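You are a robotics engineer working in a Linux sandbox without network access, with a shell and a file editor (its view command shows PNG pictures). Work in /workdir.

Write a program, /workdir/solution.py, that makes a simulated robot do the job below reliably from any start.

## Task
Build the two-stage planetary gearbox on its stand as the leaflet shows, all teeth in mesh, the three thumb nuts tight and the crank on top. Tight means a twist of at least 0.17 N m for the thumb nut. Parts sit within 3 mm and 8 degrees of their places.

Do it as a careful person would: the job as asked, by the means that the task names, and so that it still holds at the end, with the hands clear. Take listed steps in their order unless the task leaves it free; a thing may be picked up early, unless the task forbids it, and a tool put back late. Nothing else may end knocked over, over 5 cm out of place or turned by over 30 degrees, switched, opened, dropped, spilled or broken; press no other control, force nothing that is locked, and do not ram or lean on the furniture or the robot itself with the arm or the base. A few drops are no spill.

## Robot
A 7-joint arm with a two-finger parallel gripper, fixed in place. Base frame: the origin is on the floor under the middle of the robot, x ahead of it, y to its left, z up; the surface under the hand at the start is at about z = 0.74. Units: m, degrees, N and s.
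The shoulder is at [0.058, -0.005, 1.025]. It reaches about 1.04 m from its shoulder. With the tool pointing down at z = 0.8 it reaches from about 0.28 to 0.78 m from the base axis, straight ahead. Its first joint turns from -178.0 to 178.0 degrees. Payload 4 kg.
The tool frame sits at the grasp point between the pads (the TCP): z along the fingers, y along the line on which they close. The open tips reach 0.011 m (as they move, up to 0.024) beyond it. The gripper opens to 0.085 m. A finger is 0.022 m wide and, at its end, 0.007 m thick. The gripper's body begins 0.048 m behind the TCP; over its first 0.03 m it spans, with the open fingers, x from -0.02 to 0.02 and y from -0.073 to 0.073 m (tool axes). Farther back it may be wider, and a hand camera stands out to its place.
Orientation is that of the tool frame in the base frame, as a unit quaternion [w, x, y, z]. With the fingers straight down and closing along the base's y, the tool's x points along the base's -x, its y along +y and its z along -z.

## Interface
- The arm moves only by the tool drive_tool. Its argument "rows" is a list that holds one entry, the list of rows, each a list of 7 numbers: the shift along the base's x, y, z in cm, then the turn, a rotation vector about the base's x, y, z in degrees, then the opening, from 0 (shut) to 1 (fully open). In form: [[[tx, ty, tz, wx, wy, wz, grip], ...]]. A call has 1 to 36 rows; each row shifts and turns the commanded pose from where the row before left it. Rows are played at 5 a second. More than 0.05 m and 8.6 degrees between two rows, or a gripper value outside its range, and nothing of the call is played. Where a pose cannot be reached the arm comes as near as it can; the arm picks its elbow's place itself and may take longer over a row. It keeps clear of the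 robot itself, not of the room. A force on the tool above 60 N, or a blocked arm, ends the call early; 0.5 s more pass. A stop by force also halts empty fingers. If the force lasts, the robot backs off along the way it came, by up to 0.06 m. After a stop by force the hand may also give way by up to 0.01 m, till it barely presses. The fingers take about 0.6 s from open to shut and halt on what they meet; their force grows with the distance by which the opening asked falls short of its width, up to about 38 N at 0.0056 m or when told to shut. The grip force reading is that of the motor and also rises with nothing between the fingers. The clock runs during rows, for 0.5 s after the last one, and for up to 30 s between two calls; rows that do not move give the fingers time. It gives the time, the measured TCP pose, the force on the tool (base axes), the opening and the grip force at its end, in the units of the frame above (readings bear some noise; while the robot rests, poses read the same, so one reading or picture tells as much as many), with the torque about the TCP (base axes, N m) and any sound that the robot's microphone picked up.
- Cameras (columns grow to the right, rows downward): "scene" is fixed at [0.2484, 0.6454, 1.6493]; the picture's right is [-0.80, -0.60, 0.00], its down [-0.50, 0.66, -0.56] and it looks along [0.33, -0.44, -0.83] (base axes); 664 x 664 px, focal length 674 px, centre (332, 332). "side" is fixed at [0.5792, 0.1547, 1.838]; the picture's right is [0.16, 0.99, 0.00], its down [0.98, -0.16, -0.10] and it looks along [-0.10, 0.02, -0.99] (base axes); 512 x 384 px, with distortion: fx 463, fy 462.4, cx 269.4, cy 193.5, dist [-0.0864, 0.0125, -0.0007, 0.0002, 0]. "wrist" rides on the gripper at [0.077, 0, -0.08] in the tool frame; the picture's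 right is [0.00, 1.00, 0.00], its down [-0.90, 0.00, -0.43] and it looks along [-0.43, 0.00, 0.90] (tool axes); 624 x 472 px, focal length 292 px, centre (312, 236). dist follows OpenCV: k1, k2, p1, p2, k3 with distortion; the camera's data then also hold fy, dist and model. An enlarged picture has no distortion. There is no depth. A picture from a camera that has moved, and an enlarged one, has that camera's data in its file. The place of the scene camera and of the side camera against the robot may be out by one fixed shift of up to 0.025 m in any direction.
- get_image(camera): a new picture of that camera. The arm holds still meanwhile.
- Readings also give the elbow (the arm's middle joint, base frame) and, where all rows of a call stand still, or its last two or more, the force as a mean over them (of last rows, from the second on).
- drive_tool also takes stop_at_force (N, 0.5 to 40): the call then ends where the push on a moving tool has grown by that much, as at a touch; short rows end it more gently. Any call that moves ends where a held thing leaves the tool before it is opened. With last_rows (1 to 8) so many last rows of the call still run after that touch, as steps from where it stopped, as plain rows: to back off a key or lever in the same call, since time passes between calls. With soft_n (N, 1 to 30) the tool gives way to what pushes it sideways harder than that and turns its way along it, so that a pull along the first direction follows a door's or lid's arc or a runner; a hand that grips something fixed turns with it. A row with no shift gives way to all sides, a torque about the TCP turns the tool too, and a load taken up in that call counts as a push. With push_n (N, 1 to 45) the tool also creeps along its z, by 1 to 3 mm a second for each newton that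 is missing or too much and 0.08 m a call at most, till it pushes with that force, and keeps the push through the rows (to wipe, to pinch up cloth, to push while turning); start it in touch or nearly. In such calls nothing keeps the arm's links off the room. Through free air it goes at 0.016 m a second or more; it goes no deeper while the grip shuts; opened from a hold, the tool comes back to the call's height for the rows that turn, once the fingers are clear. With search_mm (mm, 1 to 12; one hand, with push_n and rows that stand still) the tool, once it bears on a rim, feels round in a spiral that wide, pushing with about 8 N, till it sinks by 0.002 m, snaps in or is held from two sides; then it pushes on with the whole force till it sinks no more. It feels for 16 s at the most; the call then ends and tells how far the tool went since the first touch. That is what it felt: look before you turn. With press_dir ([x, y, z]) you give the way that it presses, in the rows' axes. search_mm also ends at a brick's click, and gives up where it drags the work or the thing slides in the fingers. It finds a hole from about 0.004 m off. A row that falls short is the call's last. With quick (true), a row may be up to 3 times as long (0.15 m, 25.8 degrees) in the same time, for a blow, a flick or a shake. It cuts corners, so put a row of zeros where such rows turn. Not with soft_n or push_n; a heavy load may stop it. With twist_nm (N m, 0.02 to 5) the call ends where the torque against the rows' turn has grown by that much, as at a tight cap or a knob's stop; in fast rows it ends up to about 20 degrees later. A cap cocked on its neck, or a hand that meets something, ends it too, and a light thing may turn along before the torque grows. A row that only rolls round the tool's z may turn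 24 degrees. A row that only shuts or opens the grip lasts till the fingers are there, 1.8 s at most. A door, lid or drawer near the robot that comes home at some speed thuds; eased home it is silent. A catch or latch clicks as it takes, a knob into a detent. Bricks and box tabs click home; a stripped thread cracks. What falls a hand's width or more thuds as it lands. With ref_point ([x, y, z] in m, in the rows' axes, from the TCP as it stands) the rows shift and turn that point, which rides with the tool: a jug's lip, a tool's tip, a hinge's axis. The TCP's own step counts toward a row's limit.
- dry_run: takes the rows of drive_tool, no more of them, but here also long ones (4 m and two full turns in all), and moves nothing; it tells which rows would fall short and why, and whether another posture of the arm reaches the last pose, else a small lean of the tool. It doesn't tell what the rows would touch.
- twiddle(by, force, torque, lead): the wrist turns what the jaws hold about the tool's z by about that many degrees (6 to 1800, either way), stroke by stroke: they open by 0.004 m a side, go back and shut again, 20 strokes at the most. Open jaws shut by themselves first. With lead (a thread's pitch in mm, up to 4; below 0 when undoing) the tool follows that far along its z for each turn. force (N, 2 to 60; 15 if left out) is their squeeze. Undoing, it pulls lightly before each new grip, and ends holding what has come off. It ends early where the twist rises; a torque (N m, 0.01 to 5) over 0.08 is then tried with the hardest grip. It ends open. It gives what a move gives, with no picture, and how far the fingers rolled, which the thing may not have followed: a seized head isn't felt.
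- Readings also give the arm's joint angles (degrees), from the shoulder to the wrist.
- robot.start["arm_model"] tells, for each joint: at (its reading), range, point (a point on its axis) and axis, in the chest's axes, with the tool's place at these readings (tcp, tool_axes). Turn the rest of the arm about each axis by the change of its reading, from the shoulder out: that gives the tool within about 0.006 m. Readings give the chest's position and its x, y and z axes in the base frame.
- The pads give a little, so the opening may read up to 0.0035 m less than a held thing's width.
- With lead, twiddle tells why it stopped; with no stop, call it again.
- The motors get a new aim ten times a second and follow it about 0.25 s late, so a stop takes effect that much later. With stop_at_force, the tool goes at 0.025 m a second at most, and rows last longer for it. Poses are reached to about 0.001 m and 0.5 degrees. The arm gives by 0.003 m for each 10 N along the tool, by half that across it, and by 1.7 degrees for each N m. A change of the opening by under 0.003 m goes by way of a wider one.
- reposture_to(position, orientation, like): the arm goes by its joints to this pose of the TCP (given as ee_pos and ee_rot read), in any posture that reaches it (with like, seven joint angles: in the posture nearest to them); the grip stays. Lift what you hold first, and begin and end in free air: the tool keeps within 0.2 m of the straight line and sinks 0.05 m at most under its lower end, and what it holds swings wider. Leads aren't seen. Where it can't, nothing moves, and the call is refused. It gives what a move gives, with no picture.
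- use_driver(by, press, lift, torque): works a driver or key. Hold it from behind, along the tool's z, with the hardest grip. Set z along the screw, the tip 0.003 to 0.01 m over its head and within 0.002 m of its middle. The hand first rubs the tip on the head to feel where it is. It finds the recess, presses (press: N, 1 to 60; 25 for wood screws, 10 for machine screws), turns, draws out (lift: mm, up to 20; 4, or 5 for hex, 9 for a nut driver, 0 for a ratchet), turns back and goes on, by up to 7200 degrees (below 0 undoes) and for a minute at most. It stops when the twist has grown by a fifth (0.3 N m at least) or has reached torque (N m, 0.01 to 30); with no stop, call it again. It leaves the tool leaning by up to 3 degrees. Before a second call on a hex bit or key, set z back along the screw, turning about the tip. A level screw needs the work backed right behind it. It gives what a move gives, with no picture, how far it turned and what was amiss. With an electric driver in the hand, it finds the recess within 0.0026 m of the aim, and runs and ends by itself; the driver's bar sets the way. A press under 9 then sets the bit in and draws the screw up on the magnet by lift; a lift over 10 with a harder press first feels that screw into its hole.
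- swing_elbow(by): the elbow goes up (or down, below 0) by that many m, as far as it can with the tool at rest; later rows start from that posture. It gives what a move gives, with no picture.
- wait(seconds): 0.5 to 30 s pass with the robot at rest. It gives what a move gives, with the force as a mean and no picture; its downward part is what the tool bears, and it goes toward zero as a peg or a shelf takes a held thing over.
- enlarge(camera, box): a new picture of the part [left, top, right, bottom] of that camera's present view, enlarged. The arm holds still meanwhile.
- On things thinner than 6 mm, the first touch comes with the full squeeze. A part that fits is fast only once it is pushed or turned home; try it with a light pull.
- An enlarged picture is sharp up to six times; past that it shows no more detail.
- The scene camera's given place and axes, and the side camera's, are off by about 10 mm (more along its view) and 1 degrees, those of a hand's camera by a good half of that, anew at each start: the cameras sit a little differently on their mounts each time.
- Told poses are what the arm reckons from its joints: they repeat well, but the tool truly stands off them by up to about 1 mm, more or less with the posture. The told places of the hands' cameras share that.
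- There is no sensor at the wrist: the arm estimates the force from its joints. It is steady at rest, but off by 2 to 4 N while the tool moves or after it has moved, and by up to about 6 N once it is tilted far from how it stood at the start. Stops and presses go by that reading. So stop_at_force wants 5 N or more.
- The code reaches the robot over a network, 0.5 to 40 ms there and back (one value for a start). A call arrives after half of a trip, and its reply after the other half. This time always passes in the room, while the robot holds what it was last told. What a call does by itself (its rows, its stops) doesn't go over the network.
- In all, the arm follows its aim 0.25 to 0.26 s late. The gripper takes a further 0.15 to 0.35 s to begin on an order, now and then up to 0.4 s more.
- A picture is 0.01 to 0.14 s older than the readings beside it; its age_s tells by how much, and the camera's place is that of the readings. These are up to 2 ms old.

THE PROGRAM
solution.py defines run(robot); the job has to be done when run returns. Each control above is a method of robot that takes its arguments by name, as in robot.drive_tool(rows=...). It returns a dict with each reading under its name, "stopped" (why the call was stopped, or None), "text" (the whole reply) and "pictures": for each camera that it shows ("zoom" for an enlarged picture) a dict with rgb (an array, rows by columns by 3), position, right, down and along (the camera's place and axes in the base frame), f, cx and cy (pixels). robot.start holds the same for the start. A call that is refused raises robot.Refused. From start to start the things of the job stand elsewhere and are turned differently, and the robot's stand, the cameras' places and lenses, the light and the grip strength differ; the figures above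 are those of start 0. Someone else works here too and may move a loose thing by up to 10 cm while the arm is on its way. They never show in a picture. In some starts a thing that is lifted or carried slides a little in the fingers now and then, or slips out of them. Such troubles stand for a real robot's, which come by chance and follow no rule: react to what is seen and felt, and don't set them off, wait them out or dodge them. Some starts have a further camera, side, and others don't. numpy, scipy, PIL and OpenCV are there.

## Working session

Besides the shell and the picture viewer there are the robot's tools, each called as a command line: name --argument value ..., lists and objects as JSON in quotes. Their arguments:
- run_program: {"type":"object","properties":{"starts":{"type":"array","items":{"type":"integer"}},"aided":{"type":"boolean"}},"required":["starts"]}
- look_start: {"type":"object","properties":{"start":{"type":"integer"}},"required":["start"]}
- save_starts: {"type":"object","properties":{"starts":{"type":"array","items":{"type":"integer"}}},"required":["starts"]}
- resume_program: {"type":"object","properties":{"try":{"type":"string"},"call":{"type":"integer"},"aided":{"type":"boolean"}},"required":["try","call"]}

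Start 0 reads:
time_s: 0.0
ee_pos: [0.4204, 0.1271, 1.05]
ee_rot: [0.0, -0.001, 1.0, 0.0]
contact_force: [0.0, 0.0, 0.0]
ft_torque: [0.0, 0.0, 0.0]
width: 0.0851
gripper_force: 0.0
joint angles: [-23.9, 19.0, -58.2, 92.5, 16.4, 77.8, 143.6]
elbow: [0.177, -0.0609, 1.4238]
chest position: [-0.0, -0.0, 1.0248]
chest axes: [[1.0, 0.0004, 0.0], [-0.0004, 1.0, 0.0], [0.0, 0.0, 1.0]]
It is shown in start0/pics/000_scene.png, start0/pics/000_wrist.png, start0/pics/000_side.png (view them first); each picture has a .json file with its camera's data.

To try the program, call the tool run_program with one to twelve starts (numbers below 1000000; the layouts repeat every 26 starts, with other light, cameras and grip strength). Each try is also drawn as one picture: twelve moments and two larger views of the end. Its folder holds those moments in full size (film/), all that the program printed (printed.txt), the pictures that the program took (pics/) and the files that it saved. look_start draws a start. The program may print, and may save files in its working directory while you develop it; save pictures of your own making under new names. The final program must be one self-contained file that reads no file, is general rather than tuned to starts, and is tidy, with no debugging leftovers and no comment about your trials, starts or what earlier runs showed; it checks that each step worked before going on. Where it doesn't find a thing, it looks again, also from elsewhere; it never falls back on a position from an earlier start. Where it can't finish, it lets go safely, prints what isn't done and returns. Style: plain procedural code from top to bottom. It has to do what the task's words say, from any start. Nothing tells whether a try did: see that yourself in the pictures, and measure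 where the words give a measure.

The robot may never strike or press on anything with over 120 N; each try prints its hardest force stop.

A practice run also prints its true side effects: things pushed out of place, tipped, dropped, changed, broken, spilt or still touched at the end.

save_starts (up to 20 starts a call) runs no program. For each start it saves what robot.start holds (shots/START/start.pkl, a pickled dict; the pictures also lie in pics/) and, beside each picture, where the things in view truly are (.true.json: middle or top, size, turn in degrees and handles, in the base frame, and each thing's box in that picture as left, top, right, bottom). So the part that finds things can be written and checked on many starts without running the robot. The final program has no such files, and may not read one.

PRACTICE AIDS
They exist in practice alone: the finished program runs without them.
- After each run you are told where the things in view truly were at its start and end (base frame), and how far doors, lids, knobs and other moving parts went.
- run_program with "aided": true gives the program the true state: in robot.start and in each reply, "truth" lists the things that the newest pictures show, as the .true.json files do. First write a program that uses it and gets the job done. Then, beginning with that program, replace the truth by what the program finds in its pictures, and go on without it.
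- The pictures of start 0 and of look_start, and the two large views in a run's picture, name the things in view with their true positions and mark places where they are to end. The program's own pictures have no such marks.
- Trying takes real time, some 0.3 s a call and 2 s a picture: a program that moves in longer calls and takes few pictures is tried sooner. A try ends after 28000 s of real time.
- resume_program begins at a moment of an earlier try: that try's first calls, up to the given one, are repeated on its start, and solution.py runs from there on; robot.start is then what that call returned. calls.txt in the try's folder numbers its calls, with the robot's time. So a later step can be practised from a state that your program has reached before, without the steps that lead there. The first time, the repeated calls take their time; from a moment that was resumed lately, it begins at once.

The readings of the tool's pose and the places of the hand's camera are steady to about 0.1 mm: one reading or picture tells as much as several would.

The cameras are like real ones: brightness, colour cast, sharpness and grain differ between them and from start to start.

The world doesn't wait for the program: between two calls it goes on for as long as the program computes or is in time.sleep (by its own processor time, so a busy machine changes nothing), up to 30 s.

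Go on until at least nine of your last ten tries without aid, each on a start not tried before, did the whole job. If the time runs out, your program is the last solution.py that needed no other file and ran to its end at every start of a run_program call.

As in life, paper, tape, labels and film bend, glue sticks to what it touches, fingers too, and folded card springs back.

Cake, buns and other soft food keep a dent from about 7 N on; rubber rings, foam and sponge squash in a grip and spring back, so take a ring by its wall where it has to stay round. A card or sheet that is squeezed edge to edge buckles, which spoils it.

```bash
cd /workdir; ls -laR . | head -50; cat start0/pics/*.json; nproc; free -g; python3 -V
```

```text
.:
total 16
drwxr-xr-x  4 agent agent 4096 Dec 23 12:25 .
drwxr-xr-x 22 root  root  4096 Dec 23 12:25 ..
drwxr-xr-x  2 agent agent 4096 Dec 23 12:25 pics
drwxr-xr-x  3 agent agent 4096 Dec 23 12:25 start0

./pics:
total 8
drwxr-xr-x 2 agent agent 4096 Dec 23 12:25 .
drwxr-xr-x 4 agent agent 4096 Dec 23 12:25 ..

./start0:
total 12
drwxr-xr-x 3 agent agent 4096 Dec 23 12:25 .
drwxr-xr-x 4 agent agent 4096 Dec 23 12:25 ..
drwxr-xr-x 2 agent agent 4096 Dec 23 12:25 pics

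./start0/pics:
total 1396
drwxr-xr-x 2 agent agent   4096 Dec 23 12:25 .
drwxr-xr-x 3 agent agent   4096 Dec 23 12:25 ..
-rw-r--r-- 1 agent agent    199 Jan  1  1970 000_scene.json
-rw-r--r-- 1 agent agent 753913 Jan  1  1970 000_scene.png
-rw-r--r-- 1 agent agent    274 Jan  1  1970 000_side.json
-rw-r--r-- 1 agent agent 281987 Jan  1  1970 000_side.png
-rw-r--r-- 1 agent agent    194 Jan  1  1970 000_wrist.json
-rw-r--r-- 1 agent agent 368106 Jan  1  1970 000_wrist.png
{"position": [0.2484, 0.6454, 1.6493], "right": [-0.7999, -0.6001, 0.0], "down": [-0.4987, 0.6648, -0.5562], "along": [0.3337, -0.4449, -0.8311], "f": 673.8, "cx": 332.0, "cy": 332.0, "age_s": 0.038}{"position": [0.5792, 0.1547, 1.838], "right": [0.1562, 0.9877, 0.0], "down": [0.9828, -0.1554, -0.0997], "along": [-0.0985, 0.0156, -0.995], "f": 463.0, "cx": 269.4, "cy": 193.5, "fy": 462.4, "dist": [-0.0864, 0.0125, -0.0007, 0.0002, 0], "model": "radial", "age_s": 0.025}{"position": [0.3427, 0.1275, 1.1296], "right": [-0.0025, 1.0, 0.0003], "down": [0.9032, 0.0022, 0.4293], "along": [0.4293, 0.0013, -0.9032], "f": 292.1, "cx": 312.0, "cy": 236.0, "age_s": 0.05}2
               total        used        free      shared  buff/cache   available
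Mem:               3           0           3           0           0           3
Swap:              0           0           0
Python 3.13.15
```

View /workdir/start0/pics/000_scene.png

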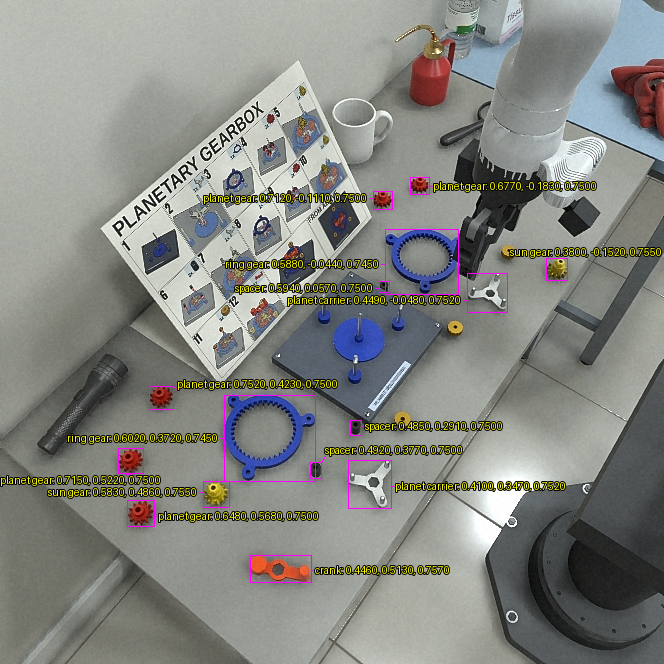

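View /workdir/start0/pics/000_wrist.png

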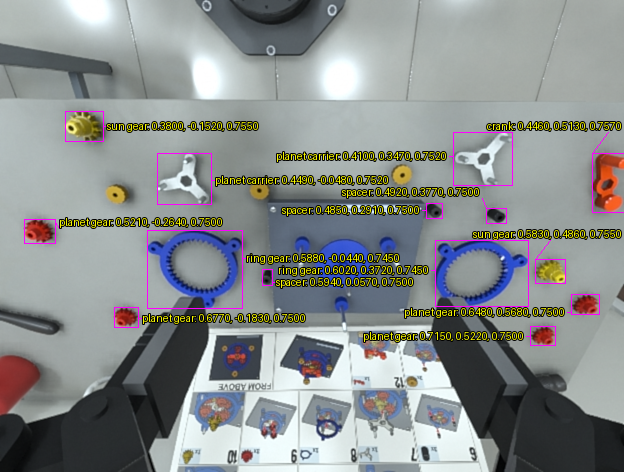

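View /workdir/start0/pics/000_side.png

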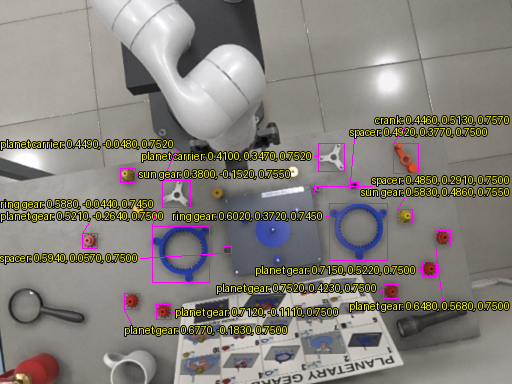

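save_starts --starts '[0,1,2,3,4,5,6,7,8,9,10,11,12]'

```text
shots/0: start.pkl, pics/000_scene.true.json, pics/000_wrist.true.json, pics/000_side.true.json
shots/1: start.pkl, pics/000_scene.true.json, pics/000_wrist.true.json, pics/000_side.true.json
shots/2: start.pkl, pics/000_scene.true.json, pics/000_wrist.true.json, pics/000_side.true.json
shots/3: start.pkl, pics/000_scene.true.json, pics/000_wrist.true.json, pics/000_side.true.json
shots/4: start.pkl, pics/000_scene.true.json, pics/000_wrist.true.json, pics/000_side.true.json
shots/5: start.pkl, pics/000_scene.true.json, pics/000_wrist.true.json, pics/000_side.true.json
shots/6: start.pkl, pics/000_scene.true.json, pics/000_wrist.true.json, pics/000_side.true.json
shots/7: start.pkl, pics/000_scene.true.json, pics/000_wrist.true.json, pics/000_side.true.json
shots/8: start.pkl, pics/000_scene.true.json, pics/000_wrist.true.json, pics/000_side.true.json
shots/9: start.pkl, pics/000_scene.true.json, pics/000_wrist.true.json, pics/000_side.true.json
shots/10: start.pkl, pics/000_scene.true.json, pics/000_wrist.true.json, pics/000_side.true.json
shots/11: start.pkl, pics/000_scene.true.json, pics/000_wrist.true.json, pics/000_side.true.json
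shots/12: start.pkl, pics/000_scene.true.json, pics/000_wrist.true.json, pics/000_side.true.json
```

```bash
cd /workdir; ls -R shots | head -40; ls pics | head; cat shots/0/*.true.json | head -300; pip list 2>/dev/null
```

```text
shots:
0
1
10
11
12
2
3
4
5
6
7
8
9

shots/0:
pics
start.pkl

shots/0/pics:
000_scene.json
000_scene.png
000_scene.true.json
000_side.json
000_side.png
000_side.true.json
000_wrist.json
000_wrist.png
000_wrist.true.json

shots/1:
pics
start.pkl

shots/1/pics:
000_scene.json
000_scene.png
000_scene.true.json
000_side.json
000_side.pngcat: 'shots/0/*.true.json': No such file or directory
```

```bash
cd /workdir; cat shots/0/pics/000_scene.true.json; echo; python3 -c "
import pickle
d=pickle.load(open('shots/0/start.pkl','rb'))
for k,v in d.items():
    if k!='pictures': print(k,':',v)
for k,v in d['pictures'].items(): print(k,{a:(b if a!='rgb' else b.shape) for a,b in v.items()})
"; python3 -c "
import numpy,scipy,cv2,PIL; print(numpy.__version__,scipy.__version__,cv2.__version__,PIL.__version__)"; python3 -c "import matplotlib"; which gcc g++
```

```text
{"time_s": 0.0, "things": [{"name": "planet gear", "centre": [0.752, 0.423, 0.75], "size": [0.034, 0.034, 0.02], "yaw": 27.0, "tilt": 0, "foot_top_z": [0.74, 0.76], "box": [149, 386, 173, 409]}, {"name": "planet gear", "centre": [0.648, 0.568, 0.75], "size": [0.034, 0.034, 0.02], "yaw": -42.0, "tilt": 0, "foot_top_z": [0.74, 0.76], "box": [127, 500, 154, 526]}, {"name": "planet gear", "centre": [0.715, 0.522, 0.75], "size": [0.034, 0.034, 0.02], "yaw": -15.0, "tilt": 0, "foot_top_z": [0.74, 0.76], "box": [118, 448, 143, 473]}, {"name": "planet carrier", "centre": [0.41, 0.347, 0.752], "size": [0.066, 0.059, 0.024], "yaw": -123.0, "tilt": 0, "foot_top_z": [0.74, 0.764], "box": [348, 460, 391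, 508]}, {"name": "sun gear", "centre": [0.583, 0.486, 0.755], "size": [0.034, 0.034, 0.03], "yaw": 174.0, "tilt": 0, "foot_top_z": [0.74, 0.77], "box": [203, 481, 229, 507]}, {"name": "ring gear", "centre": [0.602, 0.372, 0.745], "size": [0.135, 0.133, 0.01], "yaw": -99.0, "tilt": 0, "foot_top_z": [0.74, 0.75], "box": [224, 395, 315, 481]}, {"name": "planet gear", "centre": [0.677, -0.183, 0.75], "size": [0.034, 0.034, 0.02], "yaw": 79.0, "tilt": 0, "foot_top_z": [0.74, 0.76], "box": [410, 177, 429, 194]}, {"name": "planet gear", "centre": [0.521, -0.264, 0.75], "size": [0.034, 0.034, 0.02], "yaw": 128.0, "tilt": 0, "foot_top_z": [0.74, 0.76]}, {"name": "planet gear", "centre": [0.712, -0.111, 0.75], "size": [0.034, 0.034, 0.02], "yaw": 61.0, "tilt": 0, "foot_top_z": [0.74, 0.76], "box": [373, 191, 392, 209]}, {"name": "planet carrier", "centre": [0.449, -0.048, 0.752], "size": [0.066, 0.059, 0.024], "yaw": 11.0, "tilt": 0, "foot_top_z": [0.74, 0.764], "box": [467, 273, 507, 312]}, {"name": "sun gear", "centre": [0.38, -0.152, 0.755], "size": [0.034, 0.034, 0.03], "yaw": 46.0, "tilt": 0, "foot_top_z": [0.74, 0.77], "box": [546, 258, 567, 280]}, {"name": "ring gear", "centre": [0.588, -0.044, 0.745], "size": [0.135, 0.133, 0.01], "yaw": -87.0, "tilt": 0, "foot_top_z": [0.74, 0.75], "box": [385, 229, 458, 294]}, {"name": "spacer", "centre": [0.485, 0.291, 0.75], "size": [0.015, 0.015, 0.02], "yaw": 9.0, "tilt": 0, "foot_top_z": [0.74, 0.76], "box": [350, 420, 361, 435]}, {"name": "spacer", "centre": [0.492, 0.377, 0.75], "size": [0.015, 0.015, 0.02], "yaw": 100.0, "tilt": 0, "foot_top_z": [0.74, 0.76], "box": [310, 462, 321, 478]}, {"name": "spacer", "centre": [0.594, 0.057, 0.75], "size": [0.015, 0.015, 0.02], "yaw": 35.0, "tilt": 0, "foot_top_z": [0.74, 0.76], "box": [379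, 281, 389, 292]}, {"name": "crank", "centre": [0.446, 0.513, 0.757], "size": [0.08, 0.026, 0.033], "yaw": -155.0, "tilt": 0, "foot_top_z": [0.74, 0.773], "box": [250, 555, 311, 582]}]}
stopped : None
text : time_s: 0.0
ee_pos: [0.4204, 0.1271, 1.05]
ee_rot: [0.0, -0.001, 1.0, 0.0]
contact_force: [0.0, 0.0, 0.0]
ft_torque: [0.0, 0.0, 0.0]
width: 0.0851
gripper_force: 0.0
joint angles: [-23.9, 19.0, -58.2, 92.5, 16.4, 77.8, 143.6]
elbow: [0.177, -0.0609, 1.4238]
chest position: [-0.0, -0.0, 1.0248]
chest axes: [[1.0, 0.0004, 0.0], [-0.0004, 1.0, 0.0], [0.0, 0.0, 1.0]]
time_s : 0.0
ee_pos : [0.4204, 0.1271, 1.05]
ee_rot : [0.0, -0.001, 1.0, 0.0]
contact_force : [0.0, 0.0, 0.0]
ft_torque : [0.0, 0.0, 0.0]
width : 0.0851
gripper_force : 0.0
joint angles : [-23.9, 19.0, -58.2, 92.5, 16.4, 77.8, 143.6]
elbow : [0.177, -0.0609, 1.4238]
chest position : [-0.0, -0.0, 1.0248]
chest axes : [[1.0, 0.0004, 0.0], [-0.0004, 1.0, 0.0], [0.0, 0.0, 1.0]]
arm_model : {'at': [-23.9, 18.96, -58.23, 92.48, 16.42, 77.76, 143.61], 'range': [[-175.0, 175.0], [-126.0, 126.0], [-175.0, 175.0], [2.0, 145.0], [-175.0, 175.0], [-117.0, 117.0], [-175.0, 175.0]], 'point': [[0.06, 0.0, -0.1284], [0.0578, -0.0049, 0.0], [0.1177, -0.0384, 0.199], [0.1769, -0.061, 0.3997], [0.3374, 0.0651, 0.3573], [0.4206, 0.1268, 0.3348], [0.4205, 0.1269, 0.1674]], 'axis': [[0.0, 0.0, 1.0], [0.4052, 0.9142, 0.0], [-0.2971, 0.1317, -0.9457], [-0.5216, 0.8072, 0.2763], [-0.7861, -0.5806, 0.2119], [-0.5941, 0.8044, 0.0001], [0.0, -0.0001, 1.0]], 'slides': [False, False, False, False, False, False, False], 'tcp': [0.4205, 0.127, 0.0253], 'tool_axes': [[-1.0, -0.001, 0.0], [-0.001, 1.0, 0.0001], [0.0, 0.0001, -1.0]]}
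scene {'position': array([0.2484, 0.6454, 1.6493]), 'right': array([-0.7999, -0.6001,  0.    ]), 'down': array([-0.4987,  0.6648, -0.5562]), 'along': array([ 0.3337, -0.4449, -0.8311]), 'f': 673.8, 'cx': 332.0, 'cy': 332.0, 'age_s': 0.038, 'rgb': (664, 664, 3)}
wrist {'position': array([0.3427, 0.1275, 1.1296]), 'right': array([-2.5e-03,  1.0e+00,  3.0e-04]), 'down': array([0.9032, 0.0022, 0.4293]), 'along': array([ 0.4293,  0.0013, -0.9032]), 'f': 292.1, 'cx': 312.0, 'cy': 236.0, 'age_s': 0.05, 'rgb': (472, 624, 3)}
side {'position': array([0.5792, 0.1547, 1.838 ]), 'right': array([0.1562, 0.9877, 0.    ]), 'down': array([ 0.9828, -0.1554, -0.0997]), 'along': array([-0.0985,  0.0156, -0.995 ]), 'f': 463.0, 'cx': 269.4, 'cy': 193.5, 'fy': 462.4, 'dist': array([-0.0864,  0.0125, -0.0007,  0.0002,  0.    ]), 'model': 'radial', 'age_s': 0.025, 'rgb': (384, 512, 3)}
2.3.5 1.16.1 4.12.0 12.3.0Traceback (most recent call last):
  File "<string>", line 1, in <module>
    import matplotlib
ModuleNotFoundError: No module named 'matplotlib'
which: no gcc in (/usr/local/sbin:/usr/local/bin:/usr/sbin:/usr/bin:/sbin:/bin)
which: no g++ in (/usr/local/sbin:/usr/local/bin:/usr/sbin:/usr/bin:/sbin:/bin)
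```

```bash
cd /workdir; cat > solution.py <<'E'
import numpy as np
def run(robot):
    print(robot.start.get('truth'))
    def z(cam,box):
        r=robot.enlarge(camera=cam,box=box); print(r['text']); print({k:(v if k!='rgb' else v.shape) for k,v in r['pictures']['zoom'].items()})
    z('scene',[90,50,390,390])
    z('scene',[100,170,260,330])
    z('scene',[170,110,330,270])
    z('scene',[230,60,390,220])
    z('scene',[160,230,320,390])
    z('scene',[240,150,400,310])
    z('scene',[270,260,450,440])
    z('scene',[190,380,350,540])
    z('scene',[240,440,400,600])
    z('wrist',[180,325,330,472])
    z('wrist',[310,325,480,472])
E
```

```text
(no output)
```

run_program --starts '[0]' --aided true

```text
start 0: the program ran to its end; ended at 0 s after 11 calls; force stops 0; side effects: none; picture: runs/002_start0/film.png
truly, at the start (base frame, m): planet gear middle [0.752, 0.423, 0.75], turned 27.0 degrees; planet gear middle [0.648, 0.568, 0.75], turned -42.0 degrees; planet gear middle [0.715, 0.522, 0.75], turned -15.0 degrees; planet carrier middle [0.41, 0.347, 0.752], turned -123.0 degrees; sun gear middle [0.583, 0.486, 0.755], turned 174.0 degrees; ring gear middle [0.602, 0.372, 0.745], turned -99.0 degrees; planet gear middle [0.677, -0.183, 0.75], turned 79.0 degrees; planet gear middle [0.521, -0.264, 0.75], turned 128.0 degrees; planet gear middle [0.712, -0.111, 0.75], turned 61.0 degrees; planet carrier middle [0.449, -0.048, 0.752], turned 11.0 degrees; sun gear middle [0.38, -0.152, 0.755], turned 46.0 degrees; ring gear middle [0.588, -0.044, 0.745], turned -87.0 degrees; spacer middle [0.485, 0.291, 0.75], turned 9.0 degrees; spacer middle [0.492, 0.377, 0.75], turned 100.0 degrees; spacer middle [0.594, 0.057, 0.75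], turned 35.0 degrees; crank middle [0.446, 0.513, 0.757], turned -155.0 degrees
truly, at the end (base frame, m): planet gear middle [0.752, 0.423, 0.75], turned 27.0 degrees; planet gear middle [0.648, 0.568, 0.75], turned -42.0 degrees; planet gear middle [0.715, 0.522, 0.75], turned -15.0 degrees; planet carrier middle [0.41, 0.347, 0.752], turned -123.0 degrees; sun gear middle [0.583, 0.486, 0.755], turned 174.0 degrees; ring gear middle [0.602, 0.372, 0.745], turned -99.0 degrees; planet gear middle [0.677, -0.183, 0.75], turned 79.0 degrees; planet gear middle [0.521, -0.264, 0.75], turned 128.0 degrees; planet gear middle [0.712, -0.111, 0.75], turned 61.0 degrees; planet carrier middle [0.449, -0.048, 0.752], turned 11.0 degrees; sun gear middle [0.38, -0.152, 0.755], turned 46.0 degrees; ring gear middle [0.588, -0.044, 0.745], turned -87.0 degrees; spacer middle [0.485, 0.291, 0.75], turned 9.0 degrees; spacer middle [0.492, 0.377, 0.75], turned 100.0 degrees; spacer middle [0.594, 0.057, 0.75], turned 35.0 degrees; crank middle [0.446, 0.513, 0.757], turned -155.0 degrees
2.3, 'cy': 921.3, 'age_s': 0.048, 'rgb': (664, 664, 3)}
4.15 times; it has an f, cx and cy of its own
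{'position': array([0.2484, 0.6454, 1.6493]), 'right': array([-0.7999, -0.6001,  0.    ]), 'down': array([-0.4987,  0.6648, -0.5562]), 'along': array([ 0.3337, -0.4449, -0.8311]), 'f': 2796.2, 'cx': 423.3, 'cy': 1128.8, 'age_s': 0.045, 'rgb': (664, 664, 3)}
4.15 times; it has an f, cx and cy of its own
{'position': array([0.2484, 0.6454, 1.6493]), 'right': array([-0.7999, -0.6001,  0.    ]), 'down': array([-0.4987,  0.6648, -0.5562]), 'along': array([ 0.3337, -0.4449, -0.8311]), 'f': 2796.2, 'cx': 713.8, 'cy': 423.3, 'age_s': 0.032, 'rgb': (664, 664, 3)}
4.15 times; it has an f, cx and cy of its own
{'position': array([0.2484, 0.6454, 1.6493]), 'right': array([-0.7999, -0.6001,  0.    ]), 'down': array([-0.4987,  0.6648, -0.5562]), 'along': array([ 0.3337, -0.4449, -0.8311]), 'f': 2796.2, 'cx': 381.8, 'cy': 755.3, 'age_s': 0.028, 'rgb': (664, 664, 3)}
3.69 times; it has an f, cx and cy of its own
{'position': array([0.2484, 0.6454, 1.6493]), 'right': array([-0.7999, -0.6001,  0.    ]), 'down': array([-0.4987,  0.6648, -0.5562]), 'along': array([ 0.3337, -0.4449, -0.8311]), 'f': 2485.5, 'cx': 228.7, 'cy': 265.6, 'age_s': 0.048, 'rgb': (664, 664, 3)}
4.15 times; it has an f, cx and cy of its own
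{'position': array([0.2484, 0.6454, 1.6493]), 'right': array([-0.7999, -0.6001,  0.    ]), 'down': array([-0.4987,  0.6648, -0.5562]), 'along': array([ 0.3337, -0.4449, -0.8311]), 'f': 2796.2, 'cx': 589.3, 'cy': -199.2, 'age_s': 0.055, 'rgb': (664, 664, 3)}
4.15 times; it has an f, cx and cy of its own
{'position': array([0.2484, 0.6454, 1.6493]), 'right': array([-0.7999, -0.6001,  0.    ]), 'down': array([-0.4987,  0.6648, -0.5562]), 'along': array([ 0.3337, -0.4449, -0.8311]), 'f': 2796.2, 'cx': 381.8, 'cy': -448.2, 'age_s': 0.029, 'rgb': (664, 664, 3)}
3.21 times; it has an f, cx and cy of its own
{'position': array([0.3428, 0.1273, 1.1296]), 'right': array([-1.6e-03,  1.0e+00,  3.0e-04]), 'down': array([0.9032, 0.0014, 0.4292]), 'along': array([ 4.292e-01,  9.000e-04, -9.032e-01]), 'f': 937.8, 'cx': 495.0, 'cy': -285.8, 'age_s': 0.038, 'rgb': (472, 624, 3)}
3.21 times; it has an f, cx and cy of its own
{'position': array([0.3428, 0.1273, 1.1296]), 'right': array([-1.6e-03,  1.0e+00,  3.0e-04]), 'down': array([0.9032, 0.0014, 0.4292]), 'along': array([ 4.292e-01,  9.000e-04, -9.032e-01]), 'f': 937.8, 'cx': 45.5, 'cy': -285.8, 'age_s': 0.024, 'rgb': (472, 624, 3)}
```

```bash
cd /workdir; ls -R runs/002_start0; head -c 1500 runs/002_start0/printed.txt; cat runs/002_start0/calls.txt
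```

```text
runs/002_start0:
calls.txt
film
film.png
pics
printed.txt
solution.py

runs/002_start0/film:
00_0s.png
01_0s.png
02_0s.png
03_0s.png
04_0s.png
05_0s.png
06_0s.png
07_0s.png
08_0s.png
09_0s.png
10_0s.png
11_0s.png

runs/002_start0/pics:
000_scene.json
000_scene.png
000_side.json
000_side.png
000_wrist.json
000_wrist.png
001_zoom.json
001_zoom.png
002_zoom.json
002_zoom.png
003_zoom.json
003_zoom.png
004_zoom.json
004_zoom.png
005_zoom.json
005_zoom.png
006_zoom.json
006_zoom.png
007_zoom.json
007_zoom.png
008_zoom.json
008_zoom.png
009_zoom.json
009_zoom.png
010_zoom.json
010_zoom.png
011_zoom.json
011_zoom.png
[{'name': 'planet gear', 'centre': [0.752, 0.423, 0.75], 'size': [0.034, 0.034, 0.02], 'yaw': 27.0, 'tilt': 0, 'foot_top_z': [0.74, 0.76]}, {'name': 'planet gear', 'centre': [0.648, 0.568, 0.75], 'size': [0.034, 0.034, 0.02], 'yaw': -42.0, 'tilt': 0, 'foot_top_z': [0.74, 0.76]}, {'name': 'planet gear', 'centre': [0.715, 0.522, 0.75], 'size': [0.034, 0.034, 0.02], 'yaw': -15.0, 'tilt': 0, 'foot_top_z': [0.74, 0.76]}, {'name': 'planet carrier', 'centre': [0.41, 0.347, 0.752], 'size': [0.066, 0.059, 0.024], 'yaw': -123.0, 'tilt': 0, 'foot_top_z': [0.74, 0.764]}, {'name': 'sun gear', 'centre': [0.583, 0.486, 0.755], 'size': [0.034, 0.034, 0.03], 'yaw': 174.0, 'tilt': 0, 'foot_top_z': [0.74, 0.77]}, {'name': 'ring gear', 'centre': [0.602, 0.372, 0.745], 'size': [0.135, 0.133, 0.01], 'yaw': -99.0, 'tilt': 0, 'foot_top_z': [0.74, 0.75]}, {'name': 'planet gear', 'centre': [0.677, -0.183, 0.75], 'size': [0.034, 0.034, 0.02], 'yaw': 79.0, 'tilt': 0, 'foot_top_z': [0.74, 0.76]}, {'name': 'planet gear', 'centre': [0.521, -0.264, 0.75], 'size': [0.034, 0.034, 0.02], 'yaw': 128.0, 'tilt': 0, 'foot_top_z': [0.74, 0.76]}, {'name': 'planet gear', 'centre': [0.712, -0.111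, 0.75], 'size': [0.034, 0.034, 0.02], 'yaw': 61.0, 'tilt': 0, 'foot_top_z': [0.74, 0.76]}, {'name': 'planet carrier', 'centre': [0.449, -0.048, 0.752], 'size': [0.066, 0.059, 0.024], 'yaw': 11.0, 'tilt': 0, 'foot_top_z': [0.74, 0.764]}, {'name': 'sun gear', 'centre': [0.38, -0.152, 0.755], 'size': [0.034, 0.034, 0.03], 'yaw':1 0.0 s enlarge
2 0.1 s enlarge
3 0.1 s enlarge
4 0.1 s enlarge
5 0.2 s enlarge
6 0.2 s enlarge
7 0.2 s enlarge
8 0.2 s enlarge
9 0.3 s enlarge
10 0.3 s enlarge
11 0.3 s enlarge
```

View /workdir/runs/002_start0/pics/001_zoom.png

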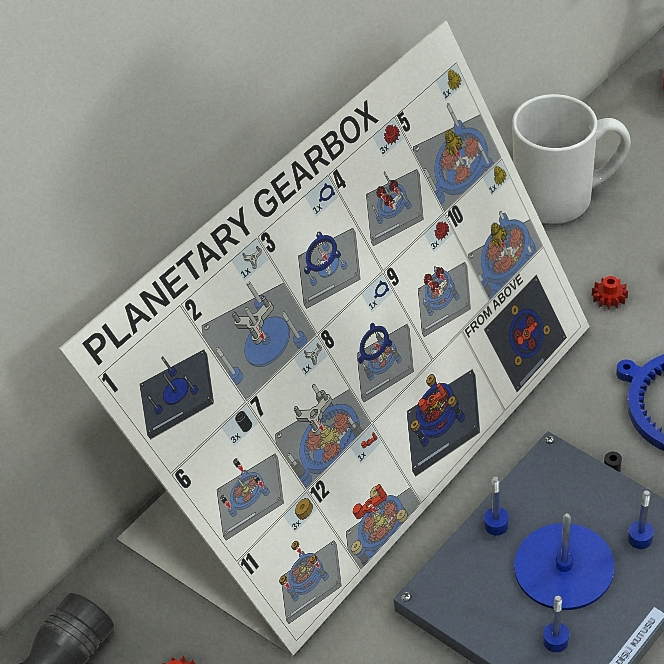

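View /workdir/runs/002_start0/pics/007_zoom.png

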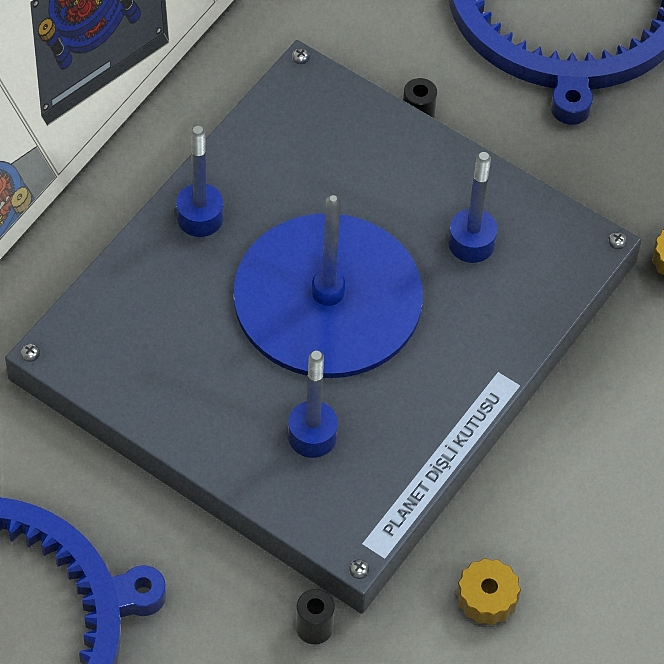

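View /workdir/runs/002_start0/pics/008_zoom.png

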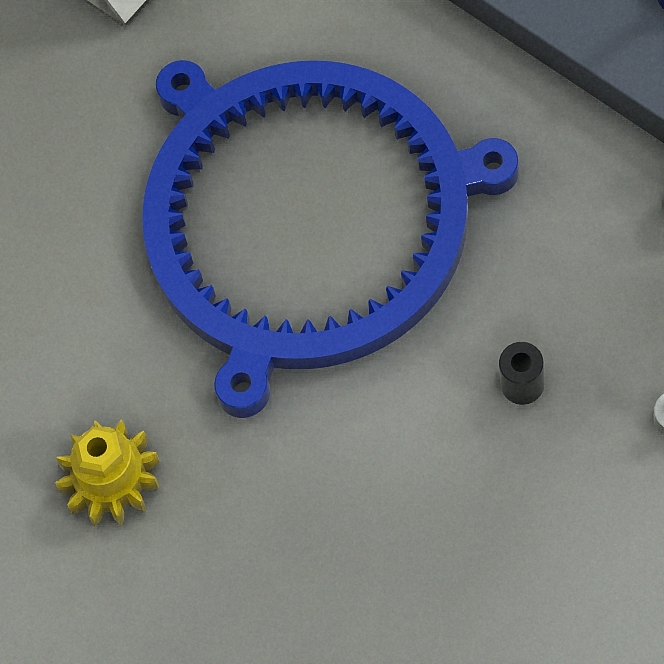

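View /workdir/runs/002_start0/pics/009_zoom.png

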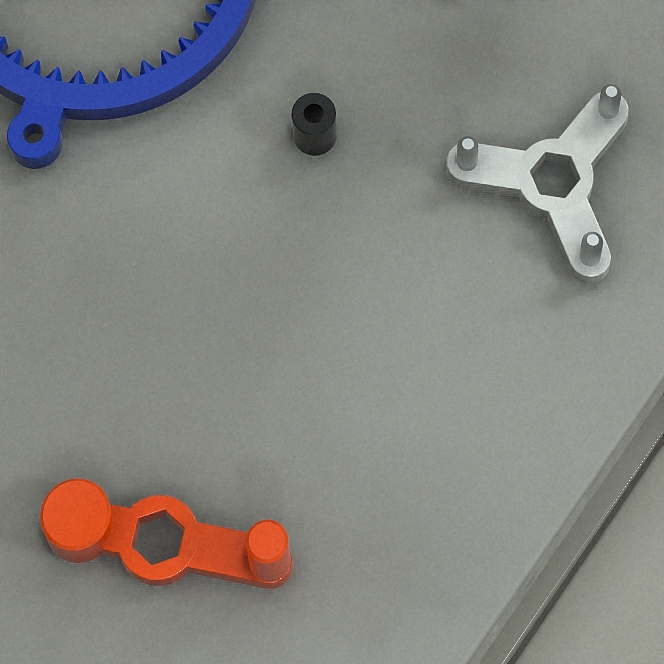

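View /workdir/runs/002_start0/pics/010_zoom.png

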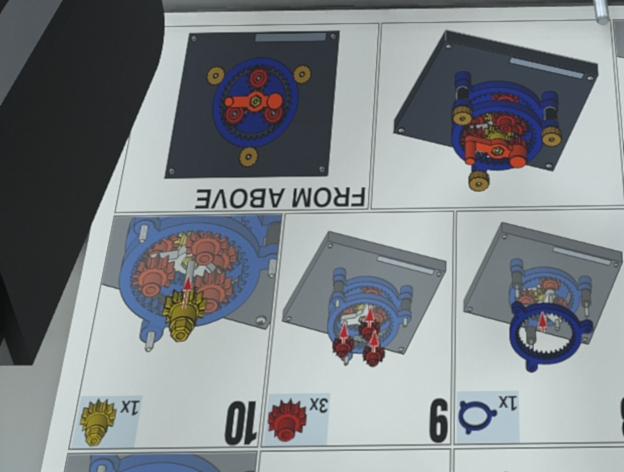

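```bash
cd /workdir; mkdir -p tmp; cat > mont.py <<'E'
import sys,cv2,numpy as np
def mont(files,out,cols,w=None):
    ims=[cv2.imread(f) if isinstance(f,str) else f for f in files]
    if w: ims=[cv2.resize(i,(w,int(i.shape[0]*w/i.shape[1])),interpolation=cv2.INTER_AREA) for i in ims]
    H=max(i.shape[0] for i in ims);W=max(i.shape[1] for i in ims)
    rows=(len(ims)+cols-1)//cols
    M=np.zeros((rows*H,cols*W,3),np.uint8)
    for k,i in enumerate(ims):
        M[k//cols*H:k//cols*H+i.shape[0],k%cols*W:k%cols*W+i.shape[1]]=i
    cv2.imwrite(out,M)
if __name__=='__main__':
    mont(sys.argv[4:],sys.argv[1],int(sys.argv[2]),int(sys.argv[3]) or None)
E
python3 mont.py tmp/a.png 3 0 shots/{1,2,3,4,5,6}/pics/000_scene.png; python3 mont.py tmp/b.png 3 0 shots/{7,8,9,10,11,12}/pics/000_scene.png;python3 mont.py tmp/c.png 3 0 shots/{1,2,3,4,5,6,7,8,9,10,11,12}/pics/000_wrist.png
python3 -c "
import pickle,json,numpy as np
for s in range(13):
    d=pickle.load(open(f'shots/{s}/start.pkl','rb'))
    T=json.load(open(f'shots/{s}/pics/000_scene.true.json'))['things']
    c=np.array([t['centre'] for t in T])
    print(s,d['ee_pos'],d['ee_rot'],d['chest position'],d['joint angles'],len(T),c.min(0),c.max(0),set(tuple(t['size']) for t in T if t['name'] in ('ring gear','planet gear')), d['pictures']['wrist']['f'],d['pictures']['wrist']['rgb'].shape, T[0]['foot_top_z'])
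"
```

```text
0 [0.4204, 0.1271, 1.05] [0.0, -0.001, 1.0, 0.0] [-0.0, -0.0, 1.0248] [-23.9, 19.0, -58.2, 92.5, 16.4, 77.8, 143.6] 16 [ 0.38  -0.264  0.745] [0.752 0.568 0.757] {(0.135, 0.133, 0.01), (0.034, 0.034, 0.02)} 292.1 (472, 624, 3) [0.74, 0.76]
1 [0.079, 0.453, 1.0373] [0.0, 0.0, 1.0, 0.001] [-0.0003, 0.0002, 1.0251] [86.7, 20.5, -1.0, 82.8, 0.3, 76.7, 92.3] 16 [0.003 0.013 0.745] [0.744 0.751 0.757] {(0.135, 0.133, 0.01), (0.034, 0.034, 0.02)} 292.1 (472, 624, 3) [0.74, 0.76]
2 [0.3636, 0.3, 1.0646] [0.0, -0.001, 1.0, 0.0] [-0.0001, 0.0001, 1.0247] [41.1, 16.4, -4.6, 83.7, 1.3, 80.0, 134.3] 16 [ 0.42  -0.303  0.745] [0.759 0.592 0.757] {(0.135, 0.133, 0.01), (0.034, 0.034, 0.02)} 292.1 (472, 624, 3) [0.74, 0.76]
3 [0.4392, -0.2313, 1.0545] [0.0, 0.0, 1.0, 0.0] [0.0, 0.0, 1.0248] [-13.5, 19.4, 26.0, 82.8, -8.5, 79.8, -140.3] 16 [ 0.4   -0.449  0.745] [0.738 0.361 0.757] {(0.135, 0.133, 0.01), (0.034, 0.034, 0.02)} 292.1 (472, 624, 3) [0.74, 0.76]
4 [0.4309, -0.1605, 1.0584] [-0.001, 0.0, 1.0, 0.0] [-0.0001, 0.0001, 1.0247] [-3.9, 13.7, 25.4, 89.5, -5.9, 78.2, -150.1] 16 [ 0.383 -0.35   0.745] [0.759 0.456 0.757] {(0.135, 0.133, 0.01), (0.034, 0.034, 0.02)} 292.1 (472, 624, 3) [0.74, 0.76]
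5 [0.1926, -0.4181, 1.0366] [0.001, 0.0, 1.0, -0.001] [-0.0003, 0.0002, 1.0248] [-72.2, 18.5, 0.6, 85.8, -0.2, 75.6, -107.2] 16 [ 0.012 -0.806  0.745] [ 0.782 -0.005  0.757] {(0.135, 0.133, 0.01), (0.034, 0.034, 0.02)} 292.1 (472, 624, 3) [0.74, 0.76]
6 [0.4494, 0.0943, 1.0449] [-0.001, 0.0, 1.0, 0.0] [-0.0, -0.0003, 1.0248] [-30.1, 24.9, -64.4, 89.9, 22.7, 79.7, 143.6] 16 [ 0.173 -0.586  0.745] [0.926 0.203 0.757] {(0.135, 0.133, 0.01), (0.034, 0.034, 0.02)} 292.1 (472, 624, 3) [0.74, 0.76]
7 [0.45, 0.0017, 1.0876] [0.0, 0.001, 1.0, 0.002] [-0.0002, 0.0001, 1.0248] [-50.4, 36.0, -90.9, 85.2, 35.9, 94.4, 142.4] 16 [ 0.424 -0.125  0.745] [0.792 0.606 0.757] {(0.135, 0.133, 0.01), (0.034, 0.034, 0.02)} 292.1 (472, 624, 3) [0.74, 0.76]
8 [0.4398, 0.1333, 1.1145] [0.0, 0.0, 1.0, 0.0] [-0.0, 0.0002, 1.0245] [-10.1, 16.1, -40.3, 79.0, 10.3, 88.7, 150.6] 16 [ 0.317 -0.248  0.745] [0.662 0.58  0.757] {(0.135, 0.133, 0.01), (0.034, 0.034, 0.02)} 292.1 (472, 624, 3) [0.74, 0.76]
9 [0.4568, -0.0541, 1.1024] [0.0, -0.001, 1.0, 0.0] [0.0001, -0.0001, 1.0249] [13.6, 12.3, 27.9, 83.3, -5.7, 85.9, -165.8] 16 [ 0.447 -0.378  0.745] [0.754 0.436 0.757] {(0.135, 0.133, 0.01), (0.034, 0.034, 0.02)} 292.1 (472, 624, 3) [0.74, 0.76]
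10 [0.3544, 0.2926, 1.0598] [0.0, 0.0, 1.0, 0.0] [0.0001, 0.0, 1.0248] [41.1, 14.9, -4.6, 86.6, 1.2, 78.5, 134.2] 16 [ 0.261 -0.149  0.745] [0.873 0.533 0.757] {(0.135, 0.133, 0.01), (0.034, 0.034, 0.02)} 292.1 (472, 624, 3) [0.74, 0.76]
11 [0.52, 0.0829, 1.0403] [-0.001, 0.0, 1.0, 0.0] [0.0001, -0.0001, 1.0248] [-25.5, 36.0, -65.4, 78.0, 32.3, 86.0, 142.5] 16 [ 0.316 -0.132  0.745] [0.74  0.674 0.757] {(0.135, 0.133, 0.01), (0.034, 0.034, 0.02)} 292.1 (472, 624, 3) [0.74, 0.76]
12 [0.2979, 0.3502, 1.1026] [0.0, -0.001, 1.0, 0.001] [-0.0001, -0.0001, 1.025] [58.7, 14.9, 4.2, 78.6, -1.1, 86.4, 125.5] 16 [0.045 0.061 0.745] [0.704 0.76  0.757] {(0.135, 0.133, 0.01), (0.034, 0.034, 0.02)} 292.1 (472, 624, 3) [0.74, 0.76]
```

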